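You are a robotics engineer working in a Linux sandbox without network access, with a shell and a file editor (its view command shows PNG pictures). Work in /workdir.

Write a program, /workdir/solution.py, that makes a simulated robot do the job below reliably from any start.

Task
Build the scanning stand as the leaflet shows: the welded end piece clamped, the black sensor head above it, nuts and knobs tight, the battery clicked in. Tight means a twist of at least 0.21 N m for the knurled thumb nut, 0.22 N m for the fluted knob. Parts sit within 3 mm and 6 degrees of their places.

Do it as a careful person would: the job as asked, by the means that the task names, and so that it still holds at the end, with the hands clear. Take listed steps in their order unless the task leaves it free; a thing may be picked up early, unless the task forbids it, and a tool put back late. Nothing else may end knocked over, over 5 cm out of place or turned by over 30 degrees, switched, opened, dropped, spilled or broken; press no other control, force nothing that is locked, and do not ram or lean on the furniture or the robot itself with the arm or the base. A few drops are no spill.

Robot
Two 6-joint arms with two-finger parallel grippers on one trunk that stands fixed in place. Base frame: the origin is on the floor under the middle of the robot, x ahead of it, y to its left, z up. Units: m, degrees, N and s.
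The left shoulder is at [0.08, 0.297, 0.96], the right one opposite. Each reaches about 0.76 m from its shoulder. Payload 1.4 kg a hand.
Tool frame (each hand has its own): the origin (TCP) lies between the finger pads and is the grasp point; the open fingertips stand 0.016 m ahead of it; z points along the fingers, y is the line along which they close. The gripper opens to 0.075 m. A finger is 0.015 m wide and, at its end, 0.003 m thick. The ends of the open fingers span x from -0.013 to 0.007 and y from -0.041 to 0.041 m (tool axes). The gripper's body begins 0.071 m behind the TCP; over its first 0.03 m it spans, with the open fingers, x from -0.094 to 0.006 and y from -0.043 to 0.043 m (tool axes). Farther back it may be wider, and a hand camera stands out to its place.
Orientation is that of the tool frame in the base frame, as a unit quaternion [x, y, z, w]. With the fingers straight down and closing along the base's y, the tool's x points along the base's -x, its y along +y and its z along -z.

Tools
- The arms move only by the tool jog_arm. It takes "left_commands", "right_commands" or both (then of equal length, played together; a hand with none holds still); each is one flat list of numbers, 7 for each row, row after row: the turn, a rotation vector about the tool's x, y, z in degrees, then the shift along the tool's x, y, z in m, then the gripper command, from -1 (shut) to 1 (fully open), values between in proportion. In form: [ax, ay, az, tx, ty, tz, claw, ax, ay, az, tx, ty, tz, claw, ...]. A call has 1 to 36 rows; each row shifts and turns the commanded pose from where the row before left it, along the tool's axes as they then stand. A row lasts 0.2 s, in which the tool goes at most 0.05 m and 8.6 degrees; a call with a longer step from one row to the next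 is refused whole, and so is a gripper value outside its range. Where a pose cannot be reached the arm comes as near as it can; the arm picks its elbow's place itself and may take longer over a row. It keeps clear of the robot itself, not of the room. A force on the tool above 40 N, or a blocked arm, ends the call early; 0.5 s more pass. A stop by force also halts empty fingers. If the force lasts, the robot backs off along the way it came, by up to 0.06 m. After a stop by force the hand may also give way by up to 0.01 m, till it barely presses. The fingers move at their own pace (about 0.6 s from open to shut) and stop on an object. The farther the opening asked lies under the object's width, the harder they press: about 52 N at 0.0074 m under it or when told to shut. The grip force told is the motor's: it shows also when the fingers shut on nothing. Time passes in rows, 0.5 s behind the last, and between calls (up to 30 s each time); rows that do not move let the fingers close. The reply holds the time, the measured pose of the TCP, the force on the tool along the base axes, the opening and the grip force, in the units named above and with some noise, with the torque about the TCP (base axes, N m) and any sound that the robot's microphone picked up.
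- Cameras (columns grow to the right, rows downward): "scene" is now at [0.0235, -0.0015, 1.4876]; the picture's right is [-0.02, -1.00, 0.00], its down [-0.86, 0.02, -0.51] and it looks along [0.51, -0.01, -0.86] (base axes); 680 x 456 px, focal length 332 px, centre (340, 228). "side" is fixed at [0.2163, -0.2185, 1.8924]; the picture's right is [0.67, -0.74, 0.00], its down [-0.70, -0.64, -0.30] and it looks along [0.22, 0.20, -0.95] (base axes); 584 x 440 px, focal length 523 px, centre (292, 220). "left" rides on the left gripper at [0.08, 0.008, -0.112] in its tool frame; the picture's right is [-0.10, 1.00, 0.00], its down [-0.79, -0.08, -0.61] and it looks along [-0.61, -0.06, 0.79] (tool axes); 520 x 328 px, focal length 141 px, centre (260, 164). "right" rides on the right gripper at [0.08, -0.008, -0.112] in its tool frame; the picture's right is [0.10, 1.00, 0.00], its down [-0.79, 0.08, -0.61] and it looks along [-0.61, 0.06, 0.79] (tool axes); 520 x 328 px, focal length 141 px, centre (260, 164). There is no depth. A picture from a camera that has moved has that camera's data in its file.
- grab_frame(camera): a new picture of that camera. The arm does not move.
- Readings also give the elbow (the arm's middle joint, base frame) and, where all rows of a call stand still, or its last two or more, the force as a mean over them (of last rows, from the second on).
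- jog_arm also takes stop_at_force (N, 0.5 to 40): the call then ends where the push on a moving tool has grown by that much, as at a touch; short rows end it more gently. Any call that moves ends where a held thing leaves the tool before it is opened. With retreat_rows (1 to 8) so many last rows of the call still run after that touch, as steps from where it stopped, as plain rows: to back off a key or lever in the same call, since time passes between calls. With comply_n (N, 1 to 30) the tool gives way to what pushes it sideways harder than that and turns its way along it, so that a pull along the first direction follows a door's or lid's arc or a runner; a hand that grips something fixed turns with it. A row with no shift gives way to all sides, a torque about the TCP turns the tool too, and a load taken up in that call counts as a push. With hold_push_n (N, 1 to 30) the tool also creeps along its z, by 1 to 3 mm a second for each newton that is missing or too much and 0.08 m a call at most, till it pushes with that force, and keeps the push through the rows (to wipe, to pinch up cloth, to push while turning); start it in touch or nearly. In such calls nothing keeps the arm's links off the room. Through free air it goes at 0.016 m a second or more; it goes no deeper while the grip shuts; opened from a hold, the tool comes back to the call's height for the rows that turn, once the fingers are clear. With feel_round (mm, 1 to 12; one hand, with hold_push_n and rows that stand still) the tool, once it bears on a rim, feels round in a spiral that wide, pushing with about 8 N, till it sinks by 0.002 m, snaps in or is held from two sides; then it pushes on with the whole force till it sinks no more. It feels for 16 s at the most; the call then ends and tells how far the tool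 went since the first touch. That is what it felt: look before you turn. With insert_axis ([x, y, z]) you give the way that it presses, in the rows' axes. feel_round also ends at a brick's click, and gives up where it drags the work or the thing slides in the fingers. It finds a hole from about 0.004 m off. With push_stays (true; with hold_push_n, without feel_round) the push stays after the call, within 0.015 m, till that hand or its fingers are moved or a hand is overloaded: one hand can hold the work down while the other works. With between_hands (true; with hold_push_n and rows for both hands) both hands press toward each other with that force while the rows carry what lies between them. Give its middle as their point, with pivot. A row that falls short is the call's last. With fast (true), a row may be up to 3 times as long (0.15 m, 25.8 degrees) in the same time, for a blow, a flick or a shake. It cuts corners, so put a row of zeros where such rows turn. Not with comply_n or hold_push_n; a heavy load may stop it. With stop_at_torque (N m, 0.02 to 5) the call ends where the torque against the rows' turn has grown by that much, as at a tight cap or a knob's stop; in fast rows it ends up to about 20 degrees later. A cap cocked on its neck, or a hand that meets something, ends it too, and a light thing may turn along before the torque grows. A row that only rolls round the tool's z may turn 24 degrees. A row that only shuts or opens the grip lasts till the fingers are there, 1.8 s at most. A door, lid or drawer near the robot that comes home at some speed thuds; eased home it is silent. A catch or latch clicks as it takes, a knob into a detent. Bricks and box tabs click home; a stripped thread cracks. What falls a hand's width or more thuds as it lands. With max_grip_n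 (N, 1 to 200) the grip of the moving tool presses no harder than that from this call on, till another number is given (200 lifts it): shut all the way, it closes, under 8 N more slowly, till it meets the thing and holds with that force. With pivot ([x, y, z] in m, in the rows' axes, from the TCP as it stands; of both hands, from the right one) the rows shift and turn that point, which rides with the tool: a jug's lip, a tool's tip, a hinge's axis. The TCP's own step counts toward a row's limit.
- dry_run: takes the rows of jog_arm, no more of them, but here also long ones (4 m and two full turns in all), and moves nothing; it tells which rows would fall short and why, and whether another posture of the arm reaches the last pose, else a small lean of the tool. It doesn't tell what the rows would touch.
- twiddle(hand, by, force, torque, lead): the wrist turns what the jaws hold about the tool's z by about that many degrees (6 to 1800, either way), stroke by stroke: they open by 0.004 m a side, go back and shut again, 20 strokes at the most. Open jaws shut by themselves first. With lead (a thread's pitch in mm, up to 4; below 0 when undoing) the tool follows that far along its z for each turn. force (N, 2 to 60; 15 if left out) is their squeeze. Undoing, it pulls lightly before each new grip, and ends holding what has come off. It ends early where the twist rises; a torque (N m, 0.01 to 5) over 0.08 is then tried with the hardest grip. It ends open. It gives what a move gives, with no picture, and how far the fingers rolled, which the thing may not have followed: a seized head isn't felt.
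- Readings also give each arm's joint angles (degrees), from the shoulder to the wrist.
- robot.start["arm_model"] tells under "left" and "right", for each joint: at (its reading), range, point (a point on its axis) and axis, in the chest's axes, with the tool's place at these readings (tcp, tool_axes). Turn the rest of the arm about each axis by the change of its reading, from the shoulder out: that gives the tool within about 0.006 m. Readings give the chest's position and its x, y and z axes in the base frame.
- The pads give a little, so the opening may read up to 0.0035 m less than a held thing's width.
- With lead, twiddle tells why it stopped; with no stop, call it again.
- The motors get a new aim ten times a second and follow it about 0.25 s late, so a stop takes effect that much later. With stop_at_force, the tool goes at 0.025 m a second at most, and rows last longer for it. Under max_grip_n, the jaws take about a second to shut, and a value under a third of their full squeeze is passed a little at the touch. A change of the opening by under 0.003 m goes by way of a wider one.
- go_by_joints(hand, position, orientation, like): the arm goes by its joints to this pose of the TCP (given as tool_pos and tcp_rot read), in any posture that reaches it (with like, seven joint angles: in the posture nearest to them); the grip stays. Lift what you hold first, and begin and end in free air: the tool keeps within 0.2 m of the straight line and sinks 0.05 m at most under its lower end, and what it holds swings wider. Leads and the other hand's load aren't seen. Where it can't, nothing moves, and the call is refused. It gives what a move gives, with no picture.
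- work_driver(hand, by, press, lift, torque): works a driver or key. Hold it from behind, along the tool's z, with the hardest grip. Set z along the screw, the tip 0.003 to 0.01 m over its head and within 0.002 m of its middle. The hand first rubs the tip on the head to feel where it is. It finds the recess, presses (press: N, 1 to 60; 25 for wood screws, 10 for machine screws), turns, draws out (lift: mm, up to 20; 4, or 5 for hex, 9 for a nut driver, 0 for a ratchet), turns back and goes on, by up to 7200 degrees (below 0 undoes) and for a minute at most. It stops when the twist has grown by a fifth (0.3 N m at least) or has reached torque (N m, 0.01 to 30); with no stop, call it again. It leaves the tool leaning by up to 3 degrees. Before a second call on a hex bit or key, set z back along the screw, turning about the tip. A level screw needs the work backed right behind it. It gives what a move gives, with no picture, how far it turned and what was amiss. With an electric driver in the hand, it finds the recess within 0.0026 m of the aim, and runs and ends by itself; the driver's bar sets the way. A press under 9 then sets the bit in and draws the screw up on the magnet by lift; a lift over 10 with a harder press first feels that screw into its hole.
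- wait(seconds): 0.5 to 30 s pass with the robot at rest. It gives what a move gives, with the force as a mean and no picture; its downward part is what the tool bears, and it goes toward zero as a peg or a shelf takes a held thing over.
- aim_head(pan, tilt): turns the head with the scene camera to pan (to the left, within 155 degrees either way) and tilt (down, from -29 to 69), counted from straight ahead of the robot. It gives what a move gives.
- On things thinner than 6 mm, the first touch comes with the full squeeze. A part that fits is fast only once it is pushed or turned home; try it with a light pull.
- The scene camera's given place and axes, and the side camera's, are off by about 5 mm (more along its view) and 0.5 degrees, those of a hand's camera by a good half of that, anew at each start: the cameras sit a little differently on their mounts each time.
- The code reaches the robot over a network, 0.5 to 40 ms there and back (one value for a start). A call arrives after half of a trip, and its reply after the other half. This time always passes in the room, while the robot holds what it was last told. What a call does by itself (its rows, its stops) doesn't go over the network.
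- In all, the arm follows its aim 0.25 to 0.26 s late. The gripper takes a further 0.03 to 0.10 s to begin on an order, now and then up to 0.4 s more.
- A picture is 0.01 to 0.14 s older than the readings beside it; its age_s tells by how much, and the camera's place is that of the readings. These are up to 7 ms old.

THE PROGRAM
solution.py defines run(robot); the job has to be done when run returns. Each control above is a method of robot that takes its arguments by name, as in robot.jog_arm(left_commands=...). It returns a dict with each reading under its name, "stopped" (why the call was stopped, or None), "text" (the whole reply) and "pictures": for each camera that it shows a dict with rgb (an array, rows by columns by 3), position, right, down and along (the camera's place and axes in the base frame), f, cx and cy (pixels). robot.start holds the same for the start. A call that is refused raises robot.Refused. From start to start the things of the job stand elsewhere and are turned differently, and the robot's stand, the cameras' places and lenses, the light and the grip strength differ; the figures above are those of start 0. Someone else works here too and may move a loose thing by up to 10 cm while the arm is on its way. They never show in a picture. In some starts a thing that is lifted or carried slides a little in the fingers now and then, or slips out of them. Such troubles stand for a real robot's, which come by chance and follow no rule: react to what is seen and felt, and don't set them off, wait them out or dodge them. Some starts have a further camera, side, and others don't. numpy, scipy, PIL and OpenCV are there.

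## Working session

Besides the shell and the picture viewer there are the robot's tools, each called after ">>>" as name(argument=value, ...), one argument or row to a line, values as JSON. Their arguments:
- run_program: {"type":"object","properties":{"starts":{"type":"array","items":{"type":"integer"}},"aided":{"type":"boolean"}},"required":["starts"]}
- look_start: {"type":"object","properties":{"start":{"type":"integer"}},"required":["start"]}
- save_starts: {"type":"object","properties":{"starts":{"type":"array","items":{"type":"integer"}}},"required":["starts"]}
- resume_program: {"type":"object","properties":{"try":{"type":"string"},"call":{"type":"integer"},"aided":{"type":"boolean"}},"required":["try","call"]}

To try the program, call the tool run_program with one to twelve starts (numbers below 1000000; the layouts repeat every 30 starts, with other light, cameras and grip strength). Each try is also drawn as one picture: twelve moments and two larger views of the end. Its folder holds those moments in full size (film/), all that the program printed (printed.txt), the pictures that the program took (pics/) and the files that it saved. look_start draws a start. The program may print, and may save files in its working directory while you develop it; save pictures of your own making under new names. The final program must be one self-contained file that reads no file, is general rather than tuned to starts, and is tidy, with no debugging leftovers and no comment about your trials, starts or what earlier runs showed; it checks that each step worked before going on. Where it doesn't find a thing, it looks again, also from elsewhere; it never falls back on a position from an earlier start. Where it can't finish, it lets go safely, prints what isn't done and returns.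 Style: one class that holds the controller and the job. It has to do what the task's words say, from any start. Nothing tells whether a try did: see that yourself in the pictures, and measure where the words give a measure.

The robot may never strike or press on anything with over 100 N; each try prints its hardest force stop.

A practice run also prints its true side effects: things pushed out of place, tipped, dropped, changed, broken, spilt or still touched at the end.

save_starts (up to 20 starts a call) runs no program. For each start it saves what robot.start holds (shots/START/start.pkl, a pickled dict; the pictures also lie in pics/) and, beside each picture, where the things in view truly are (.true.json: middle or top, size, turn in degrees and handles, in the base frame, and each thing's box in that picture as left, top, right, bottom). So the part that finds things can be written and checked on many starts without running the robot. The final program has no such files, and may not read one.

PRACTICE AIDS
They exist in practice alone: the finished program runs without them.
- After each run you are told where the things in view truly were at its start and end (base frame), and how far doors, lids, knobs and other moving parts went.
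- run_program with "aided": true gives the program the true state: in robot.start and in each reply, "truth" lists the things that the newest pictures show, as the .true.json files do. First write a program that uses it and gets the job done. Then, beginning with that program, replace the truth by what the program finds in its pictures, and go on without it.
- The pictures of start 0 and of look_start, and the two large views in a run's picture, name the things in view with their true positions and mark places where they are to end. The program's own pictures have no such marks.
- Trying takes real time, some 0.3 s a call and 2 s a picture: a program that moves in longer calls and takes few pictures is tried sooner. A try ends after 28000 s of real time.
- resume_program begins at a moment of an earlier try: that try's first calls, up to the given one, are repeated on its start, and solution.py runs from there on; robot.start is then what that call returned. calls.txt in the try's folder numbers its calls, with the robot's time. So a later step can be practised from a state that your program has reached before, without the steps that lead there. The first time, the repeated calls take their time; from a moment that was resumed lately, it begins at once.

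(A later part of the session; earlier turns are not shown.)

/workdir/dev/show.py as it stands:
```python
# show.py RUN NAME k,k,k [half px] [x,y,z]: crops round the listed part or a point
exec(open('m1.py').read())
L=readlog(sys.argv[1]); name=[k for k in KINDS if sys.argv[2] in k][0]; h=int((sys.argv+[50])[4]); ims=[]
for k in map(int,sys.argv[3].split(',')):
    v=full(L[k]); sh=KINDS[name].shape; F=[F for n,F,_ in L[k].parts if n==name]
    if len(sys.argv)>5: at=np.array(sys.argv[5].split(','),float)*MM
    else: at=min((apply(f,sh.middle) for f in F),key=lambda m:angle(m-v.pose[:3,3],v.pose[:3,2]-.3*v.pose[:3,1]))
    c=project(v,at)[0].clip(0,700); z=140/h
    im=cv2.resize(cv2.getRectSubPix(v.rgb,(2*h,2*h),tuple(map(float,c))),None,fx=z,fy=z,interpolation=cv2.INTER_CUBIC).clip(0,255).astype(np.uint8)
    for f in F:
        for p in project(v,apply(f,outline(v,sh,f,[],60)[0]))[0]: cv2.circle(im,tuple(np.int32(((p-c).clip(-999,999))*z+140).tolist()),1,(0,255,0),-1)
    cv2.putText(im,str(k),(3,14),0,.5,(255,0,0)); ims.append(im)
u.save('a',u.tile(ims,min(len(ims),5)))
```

```bash
cd /workdir/dev; rm -f ../v/*; f=../runs/047_start132/out.txt; awk '/^recover n727/,/survey n880/' $f | grep -v "^ *b " | cut -c1-140 | head -28; sed -i 's/apply(f,outline(v,sh,f,\[\],60)\[0\])/apply(f,outline(v,sh,f,[],60)[0].reshape(-1,3))/' show.py; PYTHONPATH=.:$PYTHONPATH python3 show.py 047_start132 target 145,146,147,149,150,163,164,165,166,167 50
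```

```text
recover n727 t1206 
  put_down n728 t1208 left
    place n728 t1208 gap 22.0 force [ 0.6 -0.4 -2.7] hold err [-2.3 -0.2  7.6 -0.1 -1.0 -0.0]
    look#163 l [ 0.2  0.2  0.0  0.0 -0.0  0.1]
    hold found 0.45/123 amt [ 0.0  0.0 -0.0  0.2  0.0] > [ 110.7 -207.5   34.9   -0.1    1.9  -60.9] -2.7
    look#164 l [0.2 0.2 0.1 0.1 0.0 0.0]
    hold found 0.41/126 amt [-0.2 -0.0 -0.1  0.2  0.0] > [ 0.3  0.3 10.7 -0.1  0.8  0.1] 1.5
    release n735 t1216 left
CHECKPOINT 742 real 1198 cpu 110
fit_part n742 t1224 reference target 0
  scene#165
  inspect n745 t1229 reference target
    look#166 l [ 0.1  0.2  0.1  0.1  0.1 -0.1]
    look#167 l [-0.1  0.3  0.2  0.0 -0.0  0.0]
    RAISED inspect LookupError('the reference target is not where it was') 
recover n751 t1237 
CHECKPOINT 755 real 1207 cpu 111
fit_part n755 t1242 reference target 0
  survey n755 t1242 reference target
    scene#168
    inspect n758 t1247 reference target R
      look#169 l [-0.4  0.2  0.0  0.0  0.1 -0.0]
      look#170 l [ 0.7  0.3  0.1  0.0 -0.1  0.0]
      RAISED inspect LookupError('the reference target is not where it was') 
    look#171 l [-0.2  0.2  0.1  0.0  0.1  0.0]
    look#172 l [-0.3  0.4  0.3  0.1  0.1 -0.1]
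    look#173 l [-0.8 -0.3  0.9  0.0  0.1  0.2]
    look#174 l [-0.4  0.1 -0.1 -0.0 -0.0 -0.1]
```

View /workdir/v/a.png

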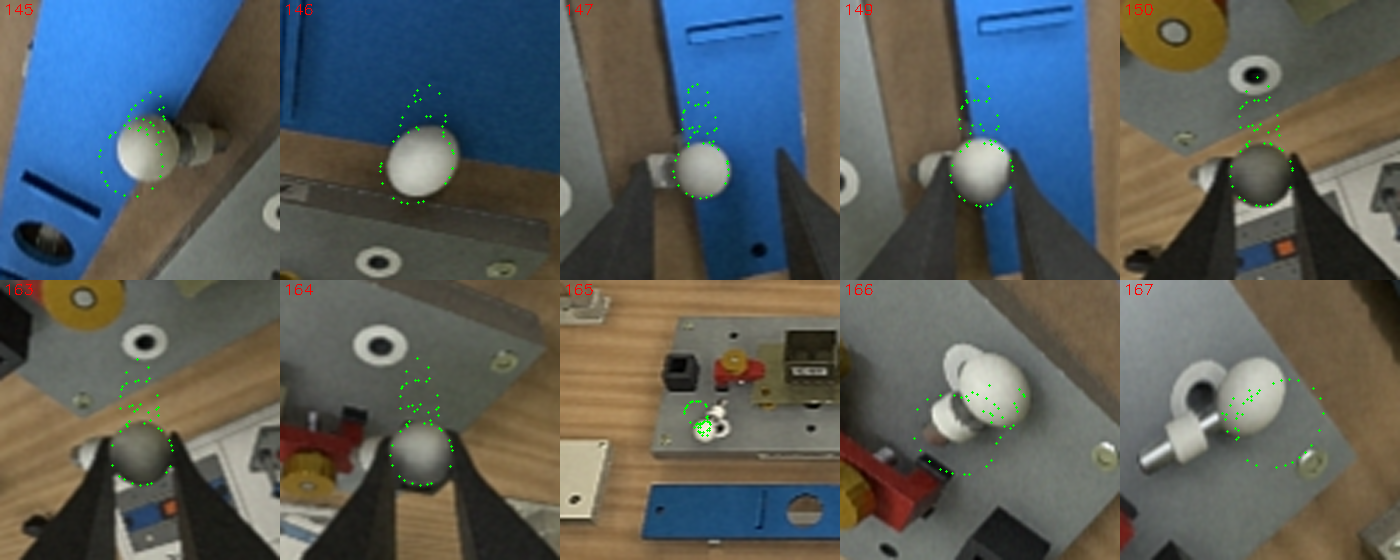

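```bash
cd /workdir; for r in "132 knob.does.not.sit" "141 fingers.miss"; do set -- $r; f=runs/047_start$1/out.txt; n=$(grep -n -m1 "$2" $f | cut -d: -f1); s=$(head -$n $f | grep -n "^  pick n" | tail -1 | cut -d: -f1); echo == $1; sed -n "$((s)),$((n))p" $f | grep -v "plan\|inspect ->\|enter n\|tracked" | sed 's/^ *//; s/  */ /g' | cut -c1-150 | awk '!/^b /{if(l)print l; l=""; print} /^b /{l=$0}' | tail -34; done
```

```text
== 132
look#382 r
look#383 r
place n1632 t2693 gap 32.7 force [ 1.9 0.0 -0.7] hold err [-0.4 0.0 -1.4 0.0 -0.1 -0.0]
look#384 r
hold found 0.79/39 amt [ 0.7 -0.5 0.0 0.2 -0.0] > [ 213.0 -208.8 -175.8 0.5 0.3 -22.4] -0.7
look#385 r [ 0.3 -0.5 -0.1 0.2 -0.0 -0.0]
hold found 0.81/88 amt [-0.0 -0.1 -0.0 1.6 0.0] > [-2.3 -3.1 12.2 -0.6 3.7 -0.3] -0.4
insert n1636 t2698 right [ -0.0 -148.6 189.0 0.0 0.0 -0.2]
hook n1636 t2698 right [ -0.0 -148.6 195.0 0.0 0.0 -0.2]
look#386 r [ 0.2 -0.5 -0.4 0.1 -0.0 0.0]
hold found 0.83/88 amt [ 0.1 0.1 0.0 0.2 -0.0] > [-0.1 -3.5 10.8 8.2 0.1 0.1] 2.2
b [ 0.2 3.5 -2.5] > [-6.0 18.6 2.3 10.1 0.9 2.0] 0.4
hook -> False
b [-0.0 -0.0 -2.5] > [-6.1 16.6 -0.2 0.8 -0.0 -0.3] 0.9
look#387 r [ 0.2 0.4 -0.1 0.2 0.1 0.1]
hold found 0.77/91 amt [ 0.1 0.0 -0.0 -0.2 0.0] > [-6.0 17.1 -0.3 0.9 -0.1 -0.2] 0.9
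hook n1652 t2713 right [ 2.4 -147.6 195.0 0.0 0.0 -0.2]
look#388 r [-0.4 0.1 -0.4 0.0 -0.1 0.1]
hold found 0.88/88 amt [-0.1 0.0 0.0 0.3 -0.0] > [-1.2 -0.7 12.7 4.5 -6.8 0.3] 0.7
b [ 3.1 1.7 -2.5] > [ 8.5 6.9 9.1 5.2 -8.1 0.2] 0.1
hook -> False
b [-0.0 -0.0 -2.5] > [ 3.6 6.2 0.4 -0.7 0.6 0.4] -1.0
look#389 r [ 1.9 0.2 0.2 0.1 0.5 -0.1]
hold found 0.76/83 amt [ 0.1 -0.0 0.1 -0.2 -0.0] > [ 5.4 6.4 0.6 -0.6 0.8 0.2] -1.0
b [-0.0 -0.0 -8.0] > [ 7.1 7.6 -0.3 0.0 -0.2 0.5] 9.9
release n1667 t2727 right
b [0.0 0.0 0.0] > [10.0 6.0 1.2 0.2 -0.6 0.0] 0.6
confirm n1670 t2731 right fluted knob
look#390 r [-1.2 -0.2 -0.4 0.1 -0.2 0.1]
sitting fluted knob False true-mine [18.0 13.6 -5.0] yaw -23.0
look#391 r [ 0.4 -0.9 -0.0 0.0 0.2 -0.3]
look#392 r [ 1.3 -1.1 0.1 0.2 0.0 -0.2]
sitting fluted knob False true-mine [18.0 13.6 -5.0] yaw -23.0
RAISED confirm RuntimeError('the fluted knob does not sit in its place') 
== 141
pick n998 t1687 fluted knob right grip[ -3.1 0.0 19.3 0.0 162.0 0.0] -> [ -0.2 -148.3 189.0 0.0 -0.0 14.7] seat 0 c0.0 q[ 12.4 38.3 -28.7 -26.9 1.1 2.
look#216 r
look#217 r
place n1008 t1700 gap 32.8 force [ 0.4 0.8 -2.3] hold err [ 1.9 -0.0 -0.5 -0.0 0.6 -0.0]
look#218 r
hold found 0.71/75 amt [-0.9 0.3 -0.0 -0.6 0.0] > [ 54.7 -192.5 -173.6 0.2 -0.8 -29.9] -2.3
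look#219 r [-0.3 -1.2 0.8 0.1 -0.1 -0.2]
hold found 0.77/74 amt [ 0.1 0.1 -0.0 0.1 0.0] > [ 0.5 0.4 18.3 0.0 -0.0 -0.0] 2.7
insert n1012 t1704 right [ -0.2 -148.3 189.0 0.0 -0.0 14.7]
hook n1012 t1704 right [ -0.2 -148.3 195.0 0.0 -0.0 14.7]
look#220 r [-0.8 -0.3 0.8 0.0 -0.3 -0.1]
hold found 0.77/73 amt [-0.1 0.1 0.1 -0.3 -0.0] > [-3.8 -1.2 11.4 2.2 -8.5 -0.1] 0.4
b [ 4.4 0.8 -2.5] > [ 4.4 1.8 3.8 2.2 -8.8 0.2] 1.4
hook -> True
sink n1026 t1718 right [ -0.2 -148.3 189.0 0.0 -0.0 14.7]
b [-0.0 -0.0 -2.5] > [ 0.0 0.1 1.1 0.1 -0.2 0.3] 3.5
look#221 r [-0.3 -1.0 0.7 0.0 -0.0 -0.2]
hold found 0.78/73 amt [ 0.0 0.0 -0.0 0.2 0.0] > [-0.3 -0.9 1.8 0.1 -0.0 0.1] 3.5
b [-0.0 -0.0 -8.0] > [ 0.1 0.1 0.9 0.2 -0.2 0.2] 9.5
release n1041 t1735 right
b [0.0 0.0 0.0] > [-1.0 -0.7 1.1 0.1 -0.2 0.1] -2.4
confirm n1044 t1738 right fluted knob
look#222 r [-0.0 -0.2 0.8 0.0 0.3 -0.0]
sitting fluted knob True [ 1.6 -0.5 0.4 -0.3 -1.2 -0.0] 
screw n1045 t1738 fluted knob [ -0.2 -148.3 182.0 0.0 0.0 -0.3]
look#223 r [ 1.8 0.1 0.4 0.4 -0.0 -0.1]
look#224 r [-0.6 -0.8 -0.5 -0.1 0.3 0.0]
height 7.4 t1745 []
RAISED screw RuntimeError('the fingers miss the fluted knob on its stud') 
```

```bash
cd /workdir; f=runs/047_start141/out.txt; grep -n "!! n" $f | cut -c1-220 | head -8; awk '/screw n1045/,/fit_part.*knob 1/' $f | grep -v "^ *b \|twist\|inspect ->\|enter n\|look#\|hold f" | sed 's/^ *//; s/  */ /g' | cut -c1-160 | head -30; cd dev; rm -f ../v/*; PYTHONPATH=.:$PYTHONPATH python3 show.py 047_start141 knob 222,223,224,225,226,227,228,229 70 0,-148,200
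```

```text
1015:  !! n1075 None | right hand out of reach, approached as far as the arm can: row 1 (row 1: the arm can't take that pose from this posture; short by 0.0 m and 4.0 degrees)
1255:        !! n1370 stopped in row 21 (right hand): the force on the tool passed its limit at 40 N (the readings are from after the stop); the commanded pose is now the measured one | stopped in row 21 (right hand): th
1306:    !! n1419 stopped in row 2 (right hand): the force on the tool passed its limit at 40 N (the readings are from after the stop); the commanded pose is now the measured one | stopped in row 2 (right hand): the forc
1508:        !! n1683 None | heard: snap
screw n1045 t1738 fluted knob [ -0.2 -148.3 182.0 0.0 0.0 -0.3]
tracked [0.3 0.9 0.0]
height 7.4 t1745 []
RAISED screw RuntimeError('the fingers miss the fluted knob on its stud') 
recover n1051 t1748 
CHECKPOINT 1055 real 1705 cpu 236
fit_part n1055 t1753 fluted knob 0
screw n1055 t1753 fluted knob [ -0.2 -148.3 182.0 0.0 0.0 -0.3]
tracked [-0.3 1.0 0.0]
height 7.2 t1757 []
height 6.7 t1770 []
RAISED screw RuntimeError('the fingers miss the fluted knob on its stud') 
recover n1066 t1773 
CHECKPOINT 1070 real 1722 cpu 237
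fit_part n1070 t1778 fluted knob 0
screw n1070 t1778 fluted knob [ -0.2 -148.3 182.0 0.0 0.0 -0.3]
RAISED screw LookupError('the fluted knob has been moved') 
recover n1073 t1781 
!! n1075 None | right hand out of reach, approached as far as the arm can: row 1 (row 1: the arm can't take that pose from this posture; short by 0.0 m and 4.0 
CHECKPOINT 1077 real 1726 cpu 237
fit_part n1077 t1786 fluted knob 0
survey n1077 t1786 fluted knob
scene#229
inspect n1080 t1794 fluted knob 
RAISED inspect LookupError('the fluted knob is not where it was') 
inspect n1086 t1805 fluted knob
guesses -> 1.903 [ 41.5 -229.2 20.4 -3.1 -179.3 0.0]
measured fluted knob [ 41.5 -229.2 20.4 -22.0 -178.0 -0.1] 2.9 
plan n1092 t1817 fluted knob target[ -0.2 -148.3 189.0 0.0 0.0 -0.3] seat 0
fetch n1092 t1817 fluted knob
```

View /workdir/v/a.png

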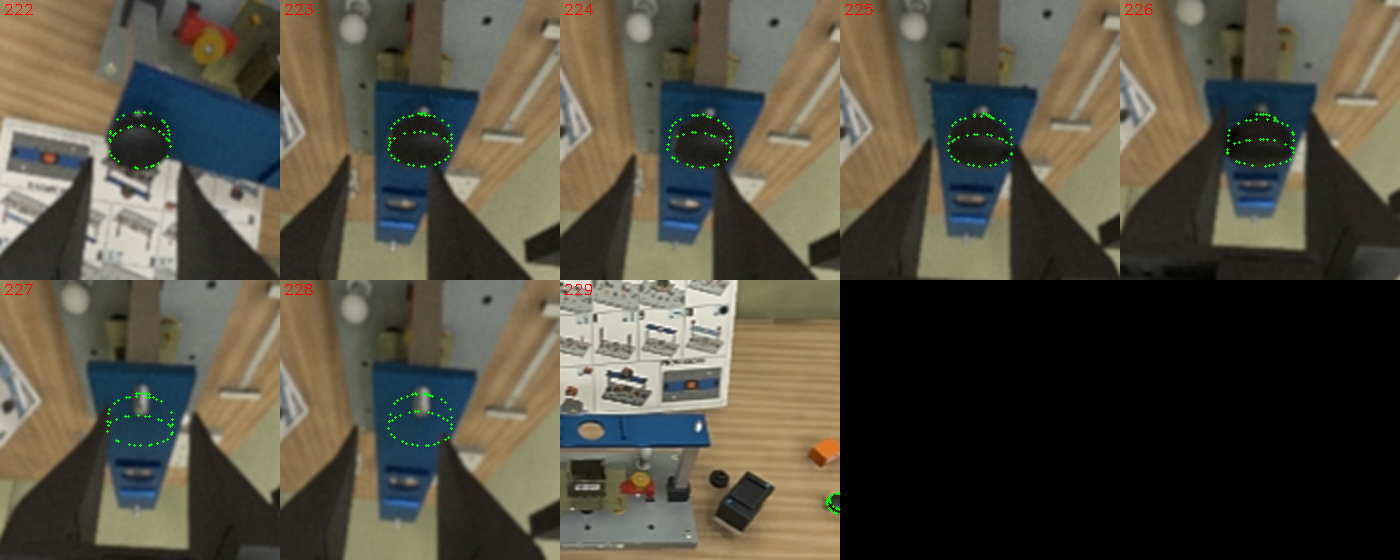

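```bash
cd /workdir; ls dev; wc -l dev/p[0-9]*.py; cmp solution.py clean_042.py && echo same
```

```text
an1.py
an10.py
an11.py
an12.py
an13.py
an14.py
an15.py
an16.py
an17.py
an18.py
an19.py
an2.py
an20.py
an21.py
an22.py
an23.py
an24.py
an25.py
an26.py
an27.py
an28.py
an29.py
an3.py
an30.py
an31.py
an32.py
an33.py
an34.py
an35.py
an36.py
an37.py
an38.py
an39.py
an4.py
an40.py
an41.py
an42.py
an43.py
an44.py
an45.py
an46.py
an47.py
an48.py
an49.py
an5.py
an50.py
an51.py
an52.py
an53.py
an54.py
an55.py
an56.py
an57.py
an58.py
an6.py
an60.py
an61.py
an62.py
an63.py
an64.py
an65.py
an66.py
an67.py
an68.py
an69.py
an7.py
an70.py
an71.py
an72.py
an73.py
an74.py
an75.py
an76.py
an8.py
an9.py
avg.py
base0.py
build.sh
cal.pkl
dbg.py
e1.py
e10.py
e11.py
e12.py
e13.py
e14.py
e15.py
e2.py
e3.py
e4.py
e5.py
e6.py
e7.py
e8.py
e9.py
ed.py
ends.py
fake.py
fin.py
hush.py
ids.py
ins.py
kin.pkl
lay.pkl
leaf.py
lg.sh
ll.sh
m0.py
m1.py
o3.txt
o5.txt
o7.txt
p10_geom.py
p20_shapes.py
p30_vision.py
p40_arm.py
p50_parts.py
p60_spot.py
p70_motion.py
p80_calib.py
p81_find.py
p82_plan.py
p83_handle.py
p84_insert.py
p85_screw.py
p86_fetch.py
p87_job.py
pl.py
res.sh
sc.py
show.py
st.py
tr.py
u.py
    94 dev/p10_geom.py
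    93 dev/p20_shapes.py
   214 dev/p30_vision.py
   206 dev/p40_arm.py
   203 dev/p50_parts.py
   317 dev/p60_spot.py
   259 dev/p70_motion.py
   121 dev/p80_calib.py
   203 dev/p81_find.py
   107 dev/p82_plan.py
   150 dev/p83_handle.py
   110 dev/p84_insert.py
    73 dev/p85_screw.py
   240 dev/p86_fetch.py
    97 dev/p87_job.py
  2487 total
same
```

```bash
cd /workdir/dev; cat p84_insert.py p85_screw.py
```

```text
    # ------------------------------------------------------- inserting

    def leaning(self, arm, mouth):
        """A way to stroke the held part over the mouth, and its leaning pose there."""
        kind = arm.part.kind
        ways = kind.ways @ mouth[:3, :3].T
        frames = about(apply(mouth, kind.tip), pose(turn=np.cross(Z, ways) * kind.lean)) @ mouth
        costs = self.pose_costs(arm, frames @ inverse(arm.hold), arm.grip.width - 0.008, 0.01,
                                self.bodies(arm)).clip(None, 9)
        costs -= 0.01 * leeway(arm, posture(arm, frames @ inverse(arm.hold)))
        lever = np.linalg.norm(arm.grip.point - kind.tip)
        costs += np.abs(ways @ arm.tool[:3, 0]) * lever / 0.05
        best = np.argmin(costs + self.chance.uniform(0, 0.7, len(ways)) * (costs < 8))
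        return ways[best], frames[best]

    def hook(self, arm, mouth):
        """Strokes the leaning part over the mouth till it catches; False if it slides past."""
        part = arm.part
        way, frame = self.leaning(arm, mouth)
        start = shifted(frame, -RUN_UP * way)
        self.carry(arm, start, 0.009)
        self.carry(arm, start, 0.005, free=False)
        self.check_hold(arm, 0.5)
        self.carry(arm, start, 0, free=False)
        for pull in np.arange(0, 4.6, 0.5):
            off = offset(part, frame)
            if off[2] < -0.004:
                break
            if off @ way > 0.004 + pull * MM:
                return False
            ahead = unit((max(off @ way, 0) + 0.005) * way - off * (1, 1, 0))
            self.bear(arm, shifted(frame, off), pull * ahead - PUSH * Z)
        return True

    def sink(self, arm, goal, strokes=10):
        """Presses the held part down upright, and works it to and fro wherever it sticks."""
        part, before, stuck = arm.part, np.inf, 0
        while stuck < strokes:
            off = offset(part, goal)
            if off[2] < 0:
                return
            stuck = stuck + 1 if off[2] > before - MM else 0
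            before, pull = min(before, off[2]), min(0.7 * stuck, 3)
            way = unit((self.chance.normal(0, 0.5 * MM, 3) - off) * (1, 1, 0))
            twist = about(apply(goal, part.kind.tip), spin(Z, pull * self.chance.uniform(-1, 1)))
            self.bear(arm, shifted(twist @ goal, off), pull * way - (PUSH + 1) * Z, 3)

    def snap(self, arm, goal):
        """Presses the held part down harder and harder, rocking it, till it clicks home."""
        frame = shifted(goal, offset(arm.part, goal))
        for force in range(8, 25, 2):
            rock = pose(turn=self.chance.uniform(-1, 1, 3) * (force - 8) / 5)
            if not self.clicked:
                self.bear(arm, frame @ rock, self.chance.uniform(-1, 1, 3) - force * Z, 3)
        self.bear(arm, frame, 0 * Z)

    def level(self, arm, goal):
        """Lets the held part settle in the mouth of its seat, and grips it anew."""
        self.open_to(arm, arm.gap + 0.007)
        self.open_to(arm, 0)
        arm.hold = inverse(arm.tool) @ shifted(goal, 0.002 * Z)
        self.locate(arm)
        self.check_hold(arm)

    def enter(self, arm, goal):
        """Tries once to get the held part in; if it has come beside its stud, it is drawn off."""
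        part = arm.part
        mouth = shifted(goal, part.kind.depth * Z)
        if not part.kind.lean:
            self.carry(arm, mouth, 0.005)
            self.check_hold(arm, 0.5)
            self.carry(arm, mouth, 0, free=False)
        if not part.kind.lean or self.hook(arm, mouth):
            self.sink(arm, goal)
            off = offset(part, goal)
            if part.kind.thread and 0.003 < apart(off, 0) < 0.009:
                self.bear(arm, shifted(goal, off), 3 * unit(off * (1, 1, 0)) - PUSH * Z, 3)
        self.bear(arm, shifted(goal, offset(part, goal)), -PUSH * Z, 3)

    def insert(self, arm, seat):
        """Works the held part into its seat, and looks whether it is down."""
        part, self.clicked = arm.part, False
        for attempt, nearer in enumerate(np.array([0, 2.5, -2.5, 0, 5, -5]) * MM):
            sight = unit(middle_of(part) - apply(arm.tool, EYE))
            aside = self.chance.normal(nearer * sight, min(attempt, 1) * 0.6 * MM)
            goal = shifted(seat, aside * (1, 1, 0))
            self.enter(arm, goal)
            self.check_hold(arm, 0.5)
            off = offset(part, goal)
            height = off[2] - sight[2] * (off[:2] @ sight[:2]) / (sight[:2] @ sight[:2] + 0.3)
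            centred = apart(off, 0) < 0.0065
            if part.name == 'battery':
                if centred:
                    self.snap(arm, goal)
                if centred and not self.clicked and height < 0.005:
                    self.level(arm, goal)
                    self.snap(arm, goal)
                if self.clicked:
                    return
            elif centred and height < max(0.0025, min(attempt, 2) * part.kind.depth / 5):
                self.bear(arm, shifted(goal, off), -8 * Z, 3)
                return
            over = off[2] - part.kind.depth
            if centred and abs(over) < 0.005:
                farther = -over * sight[2] / (sight[2] ** 2 + 0.3)
                arm.hold = inverse(arm.tool) @ shifted(part.pose, farther * sight)
            self.lift(arm, 0.01 - min(over, 0), step=0.004, free=False)
            self.sync(arm)
        raise RuntimeError(f'the {part.name} does not go into its seat')

    # -------------------------------------------------------- screwing

    def longest_stroke(self, part, seat):
        """The arm, the grip and the part's poses along the best turn that a hand can give it."""
        frames, strokes = seat @ spin(Z, np.arange(720, 0, -8)), []
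        for arm in self.arms:
            bodies = self.bodies(arm, part, alone=True)
            for grip in [one for one in part.kind.grips if one.tool[2, 2] < 0]:
                tools = shifted(frames, -2 * MM * Z) @ grip.tool
                costs = self.pose_costs(arm, tools, grip.width, 0.02, bodies)
                run = max(np.split(np.arange(len(frames)), np.flatnonzero(costs > 2.5)), key=len)
                worth = 4 - grip.cost - (angle(grip.tool[:3, 2], -Z) / 40) ** 2
                strokes.append((np.sum(worth - costs[run[1:]]), arm, grip, frames[run[1:]]))
        return max(strokes, key=lambda one: one[0])[1:]

    def height_on_stud(self, arm, part, seat):
        """Looks how far a part on its stud still is above its seat."""
        view = self.look(arm)
        part.pose = fit([(view, view.robot + self.bodies(arm, part)[1:])], part.kind.shape,
                        part.pose, np.diag([0.3 * MM, 0.3 * MM, 3 * MM, 0.1, 0.1, 0.01])).pose
        height = np.clip(offset(part, seat)[2], -MM, part.kind.thread + 0.004)
        part.pose = shifted(seat, height * Z)
        return height

    @staticmethod
    def twist(arm, part):
        """The torque with which the part resists being done up."""
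        return arm.moment[2] + np.cross(arm.tool[:3, 3] - part.pose[:3, 3], arm.force)[2]

    def tighten(self, arm, part, path):
        """Turns along this path till the twist is well over tight; the steps taken, else 0."""
        twists = [0] * 5
        for step in path:
            self.follow(arm, np.array([step, step]), free=False)
            twists.append(self.twist(arm, part))
            if np.mean(twists[-2:]) > FIRM_TWIST or np.mean(twists[-5:]) > 0.8 * FIRM_TWIST:
                return len(twists) - 5
        return 0

    def screw(self, part, seat):
        """Runs a nut or a knob down its stud with a light grip, and does it up with a hard one."""
        arm, grip, frames = self.longest_stroke(part, seat)
        self.take_turn(arm)
        arm.opening, heights = grip.width + 0.009, [np.inf] * 4
        first = shifted(frames[0], offset(part, seat)) @ grip.tool
        self.travel(arm, self.stretched(arm, first, 0.025 * Z))
        self.track(arm, part)
        self.glide(arm, first)
        for _ in range(600 // len(frames)):
            heights.append(self.height_on_stud(arm, part, seat))
            down = heights[-1] < 0.5 * MM or heights[-5] - heights[-1] < 0.04 * MM * len(frames)
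            back, path = (posture(arm, shifted(frames, (heights[-1] - lower) * Z) @ grip.tool)
                          for lower in (0, 2 * MM))
            self.open_to(arm, 0, max_grip_n=200 if down else 20)
            if abs(arm.gap - grip.width + MM) > 0.005:
                raise RuntimeError(f'the fingers miss the {part.name} on its stud')
            if down:
                steps = self.tighten(arm, part, path)
            else:
                steps = 0
                self.follow(arm, path, free=False)
            if steps and heights[-1] > 0.004:
                self.follow(arm, back[steps - 1::-1], free=False)
                steps = 1
            elif steps:
                self.follow(arm, back[[max(steps - 2, 0)]], free=False)
                self.open_to(arm, grip.width + 0.009)
                part.pose = seat
                return self.lift(arm, 0.03)
            self.open_to(arm, grip.width + 0.009)
            self.follow(arm, back[steps - 1::-1], free=False)
        raise RuntimeError(f'the {part.name} does not get tight')
```

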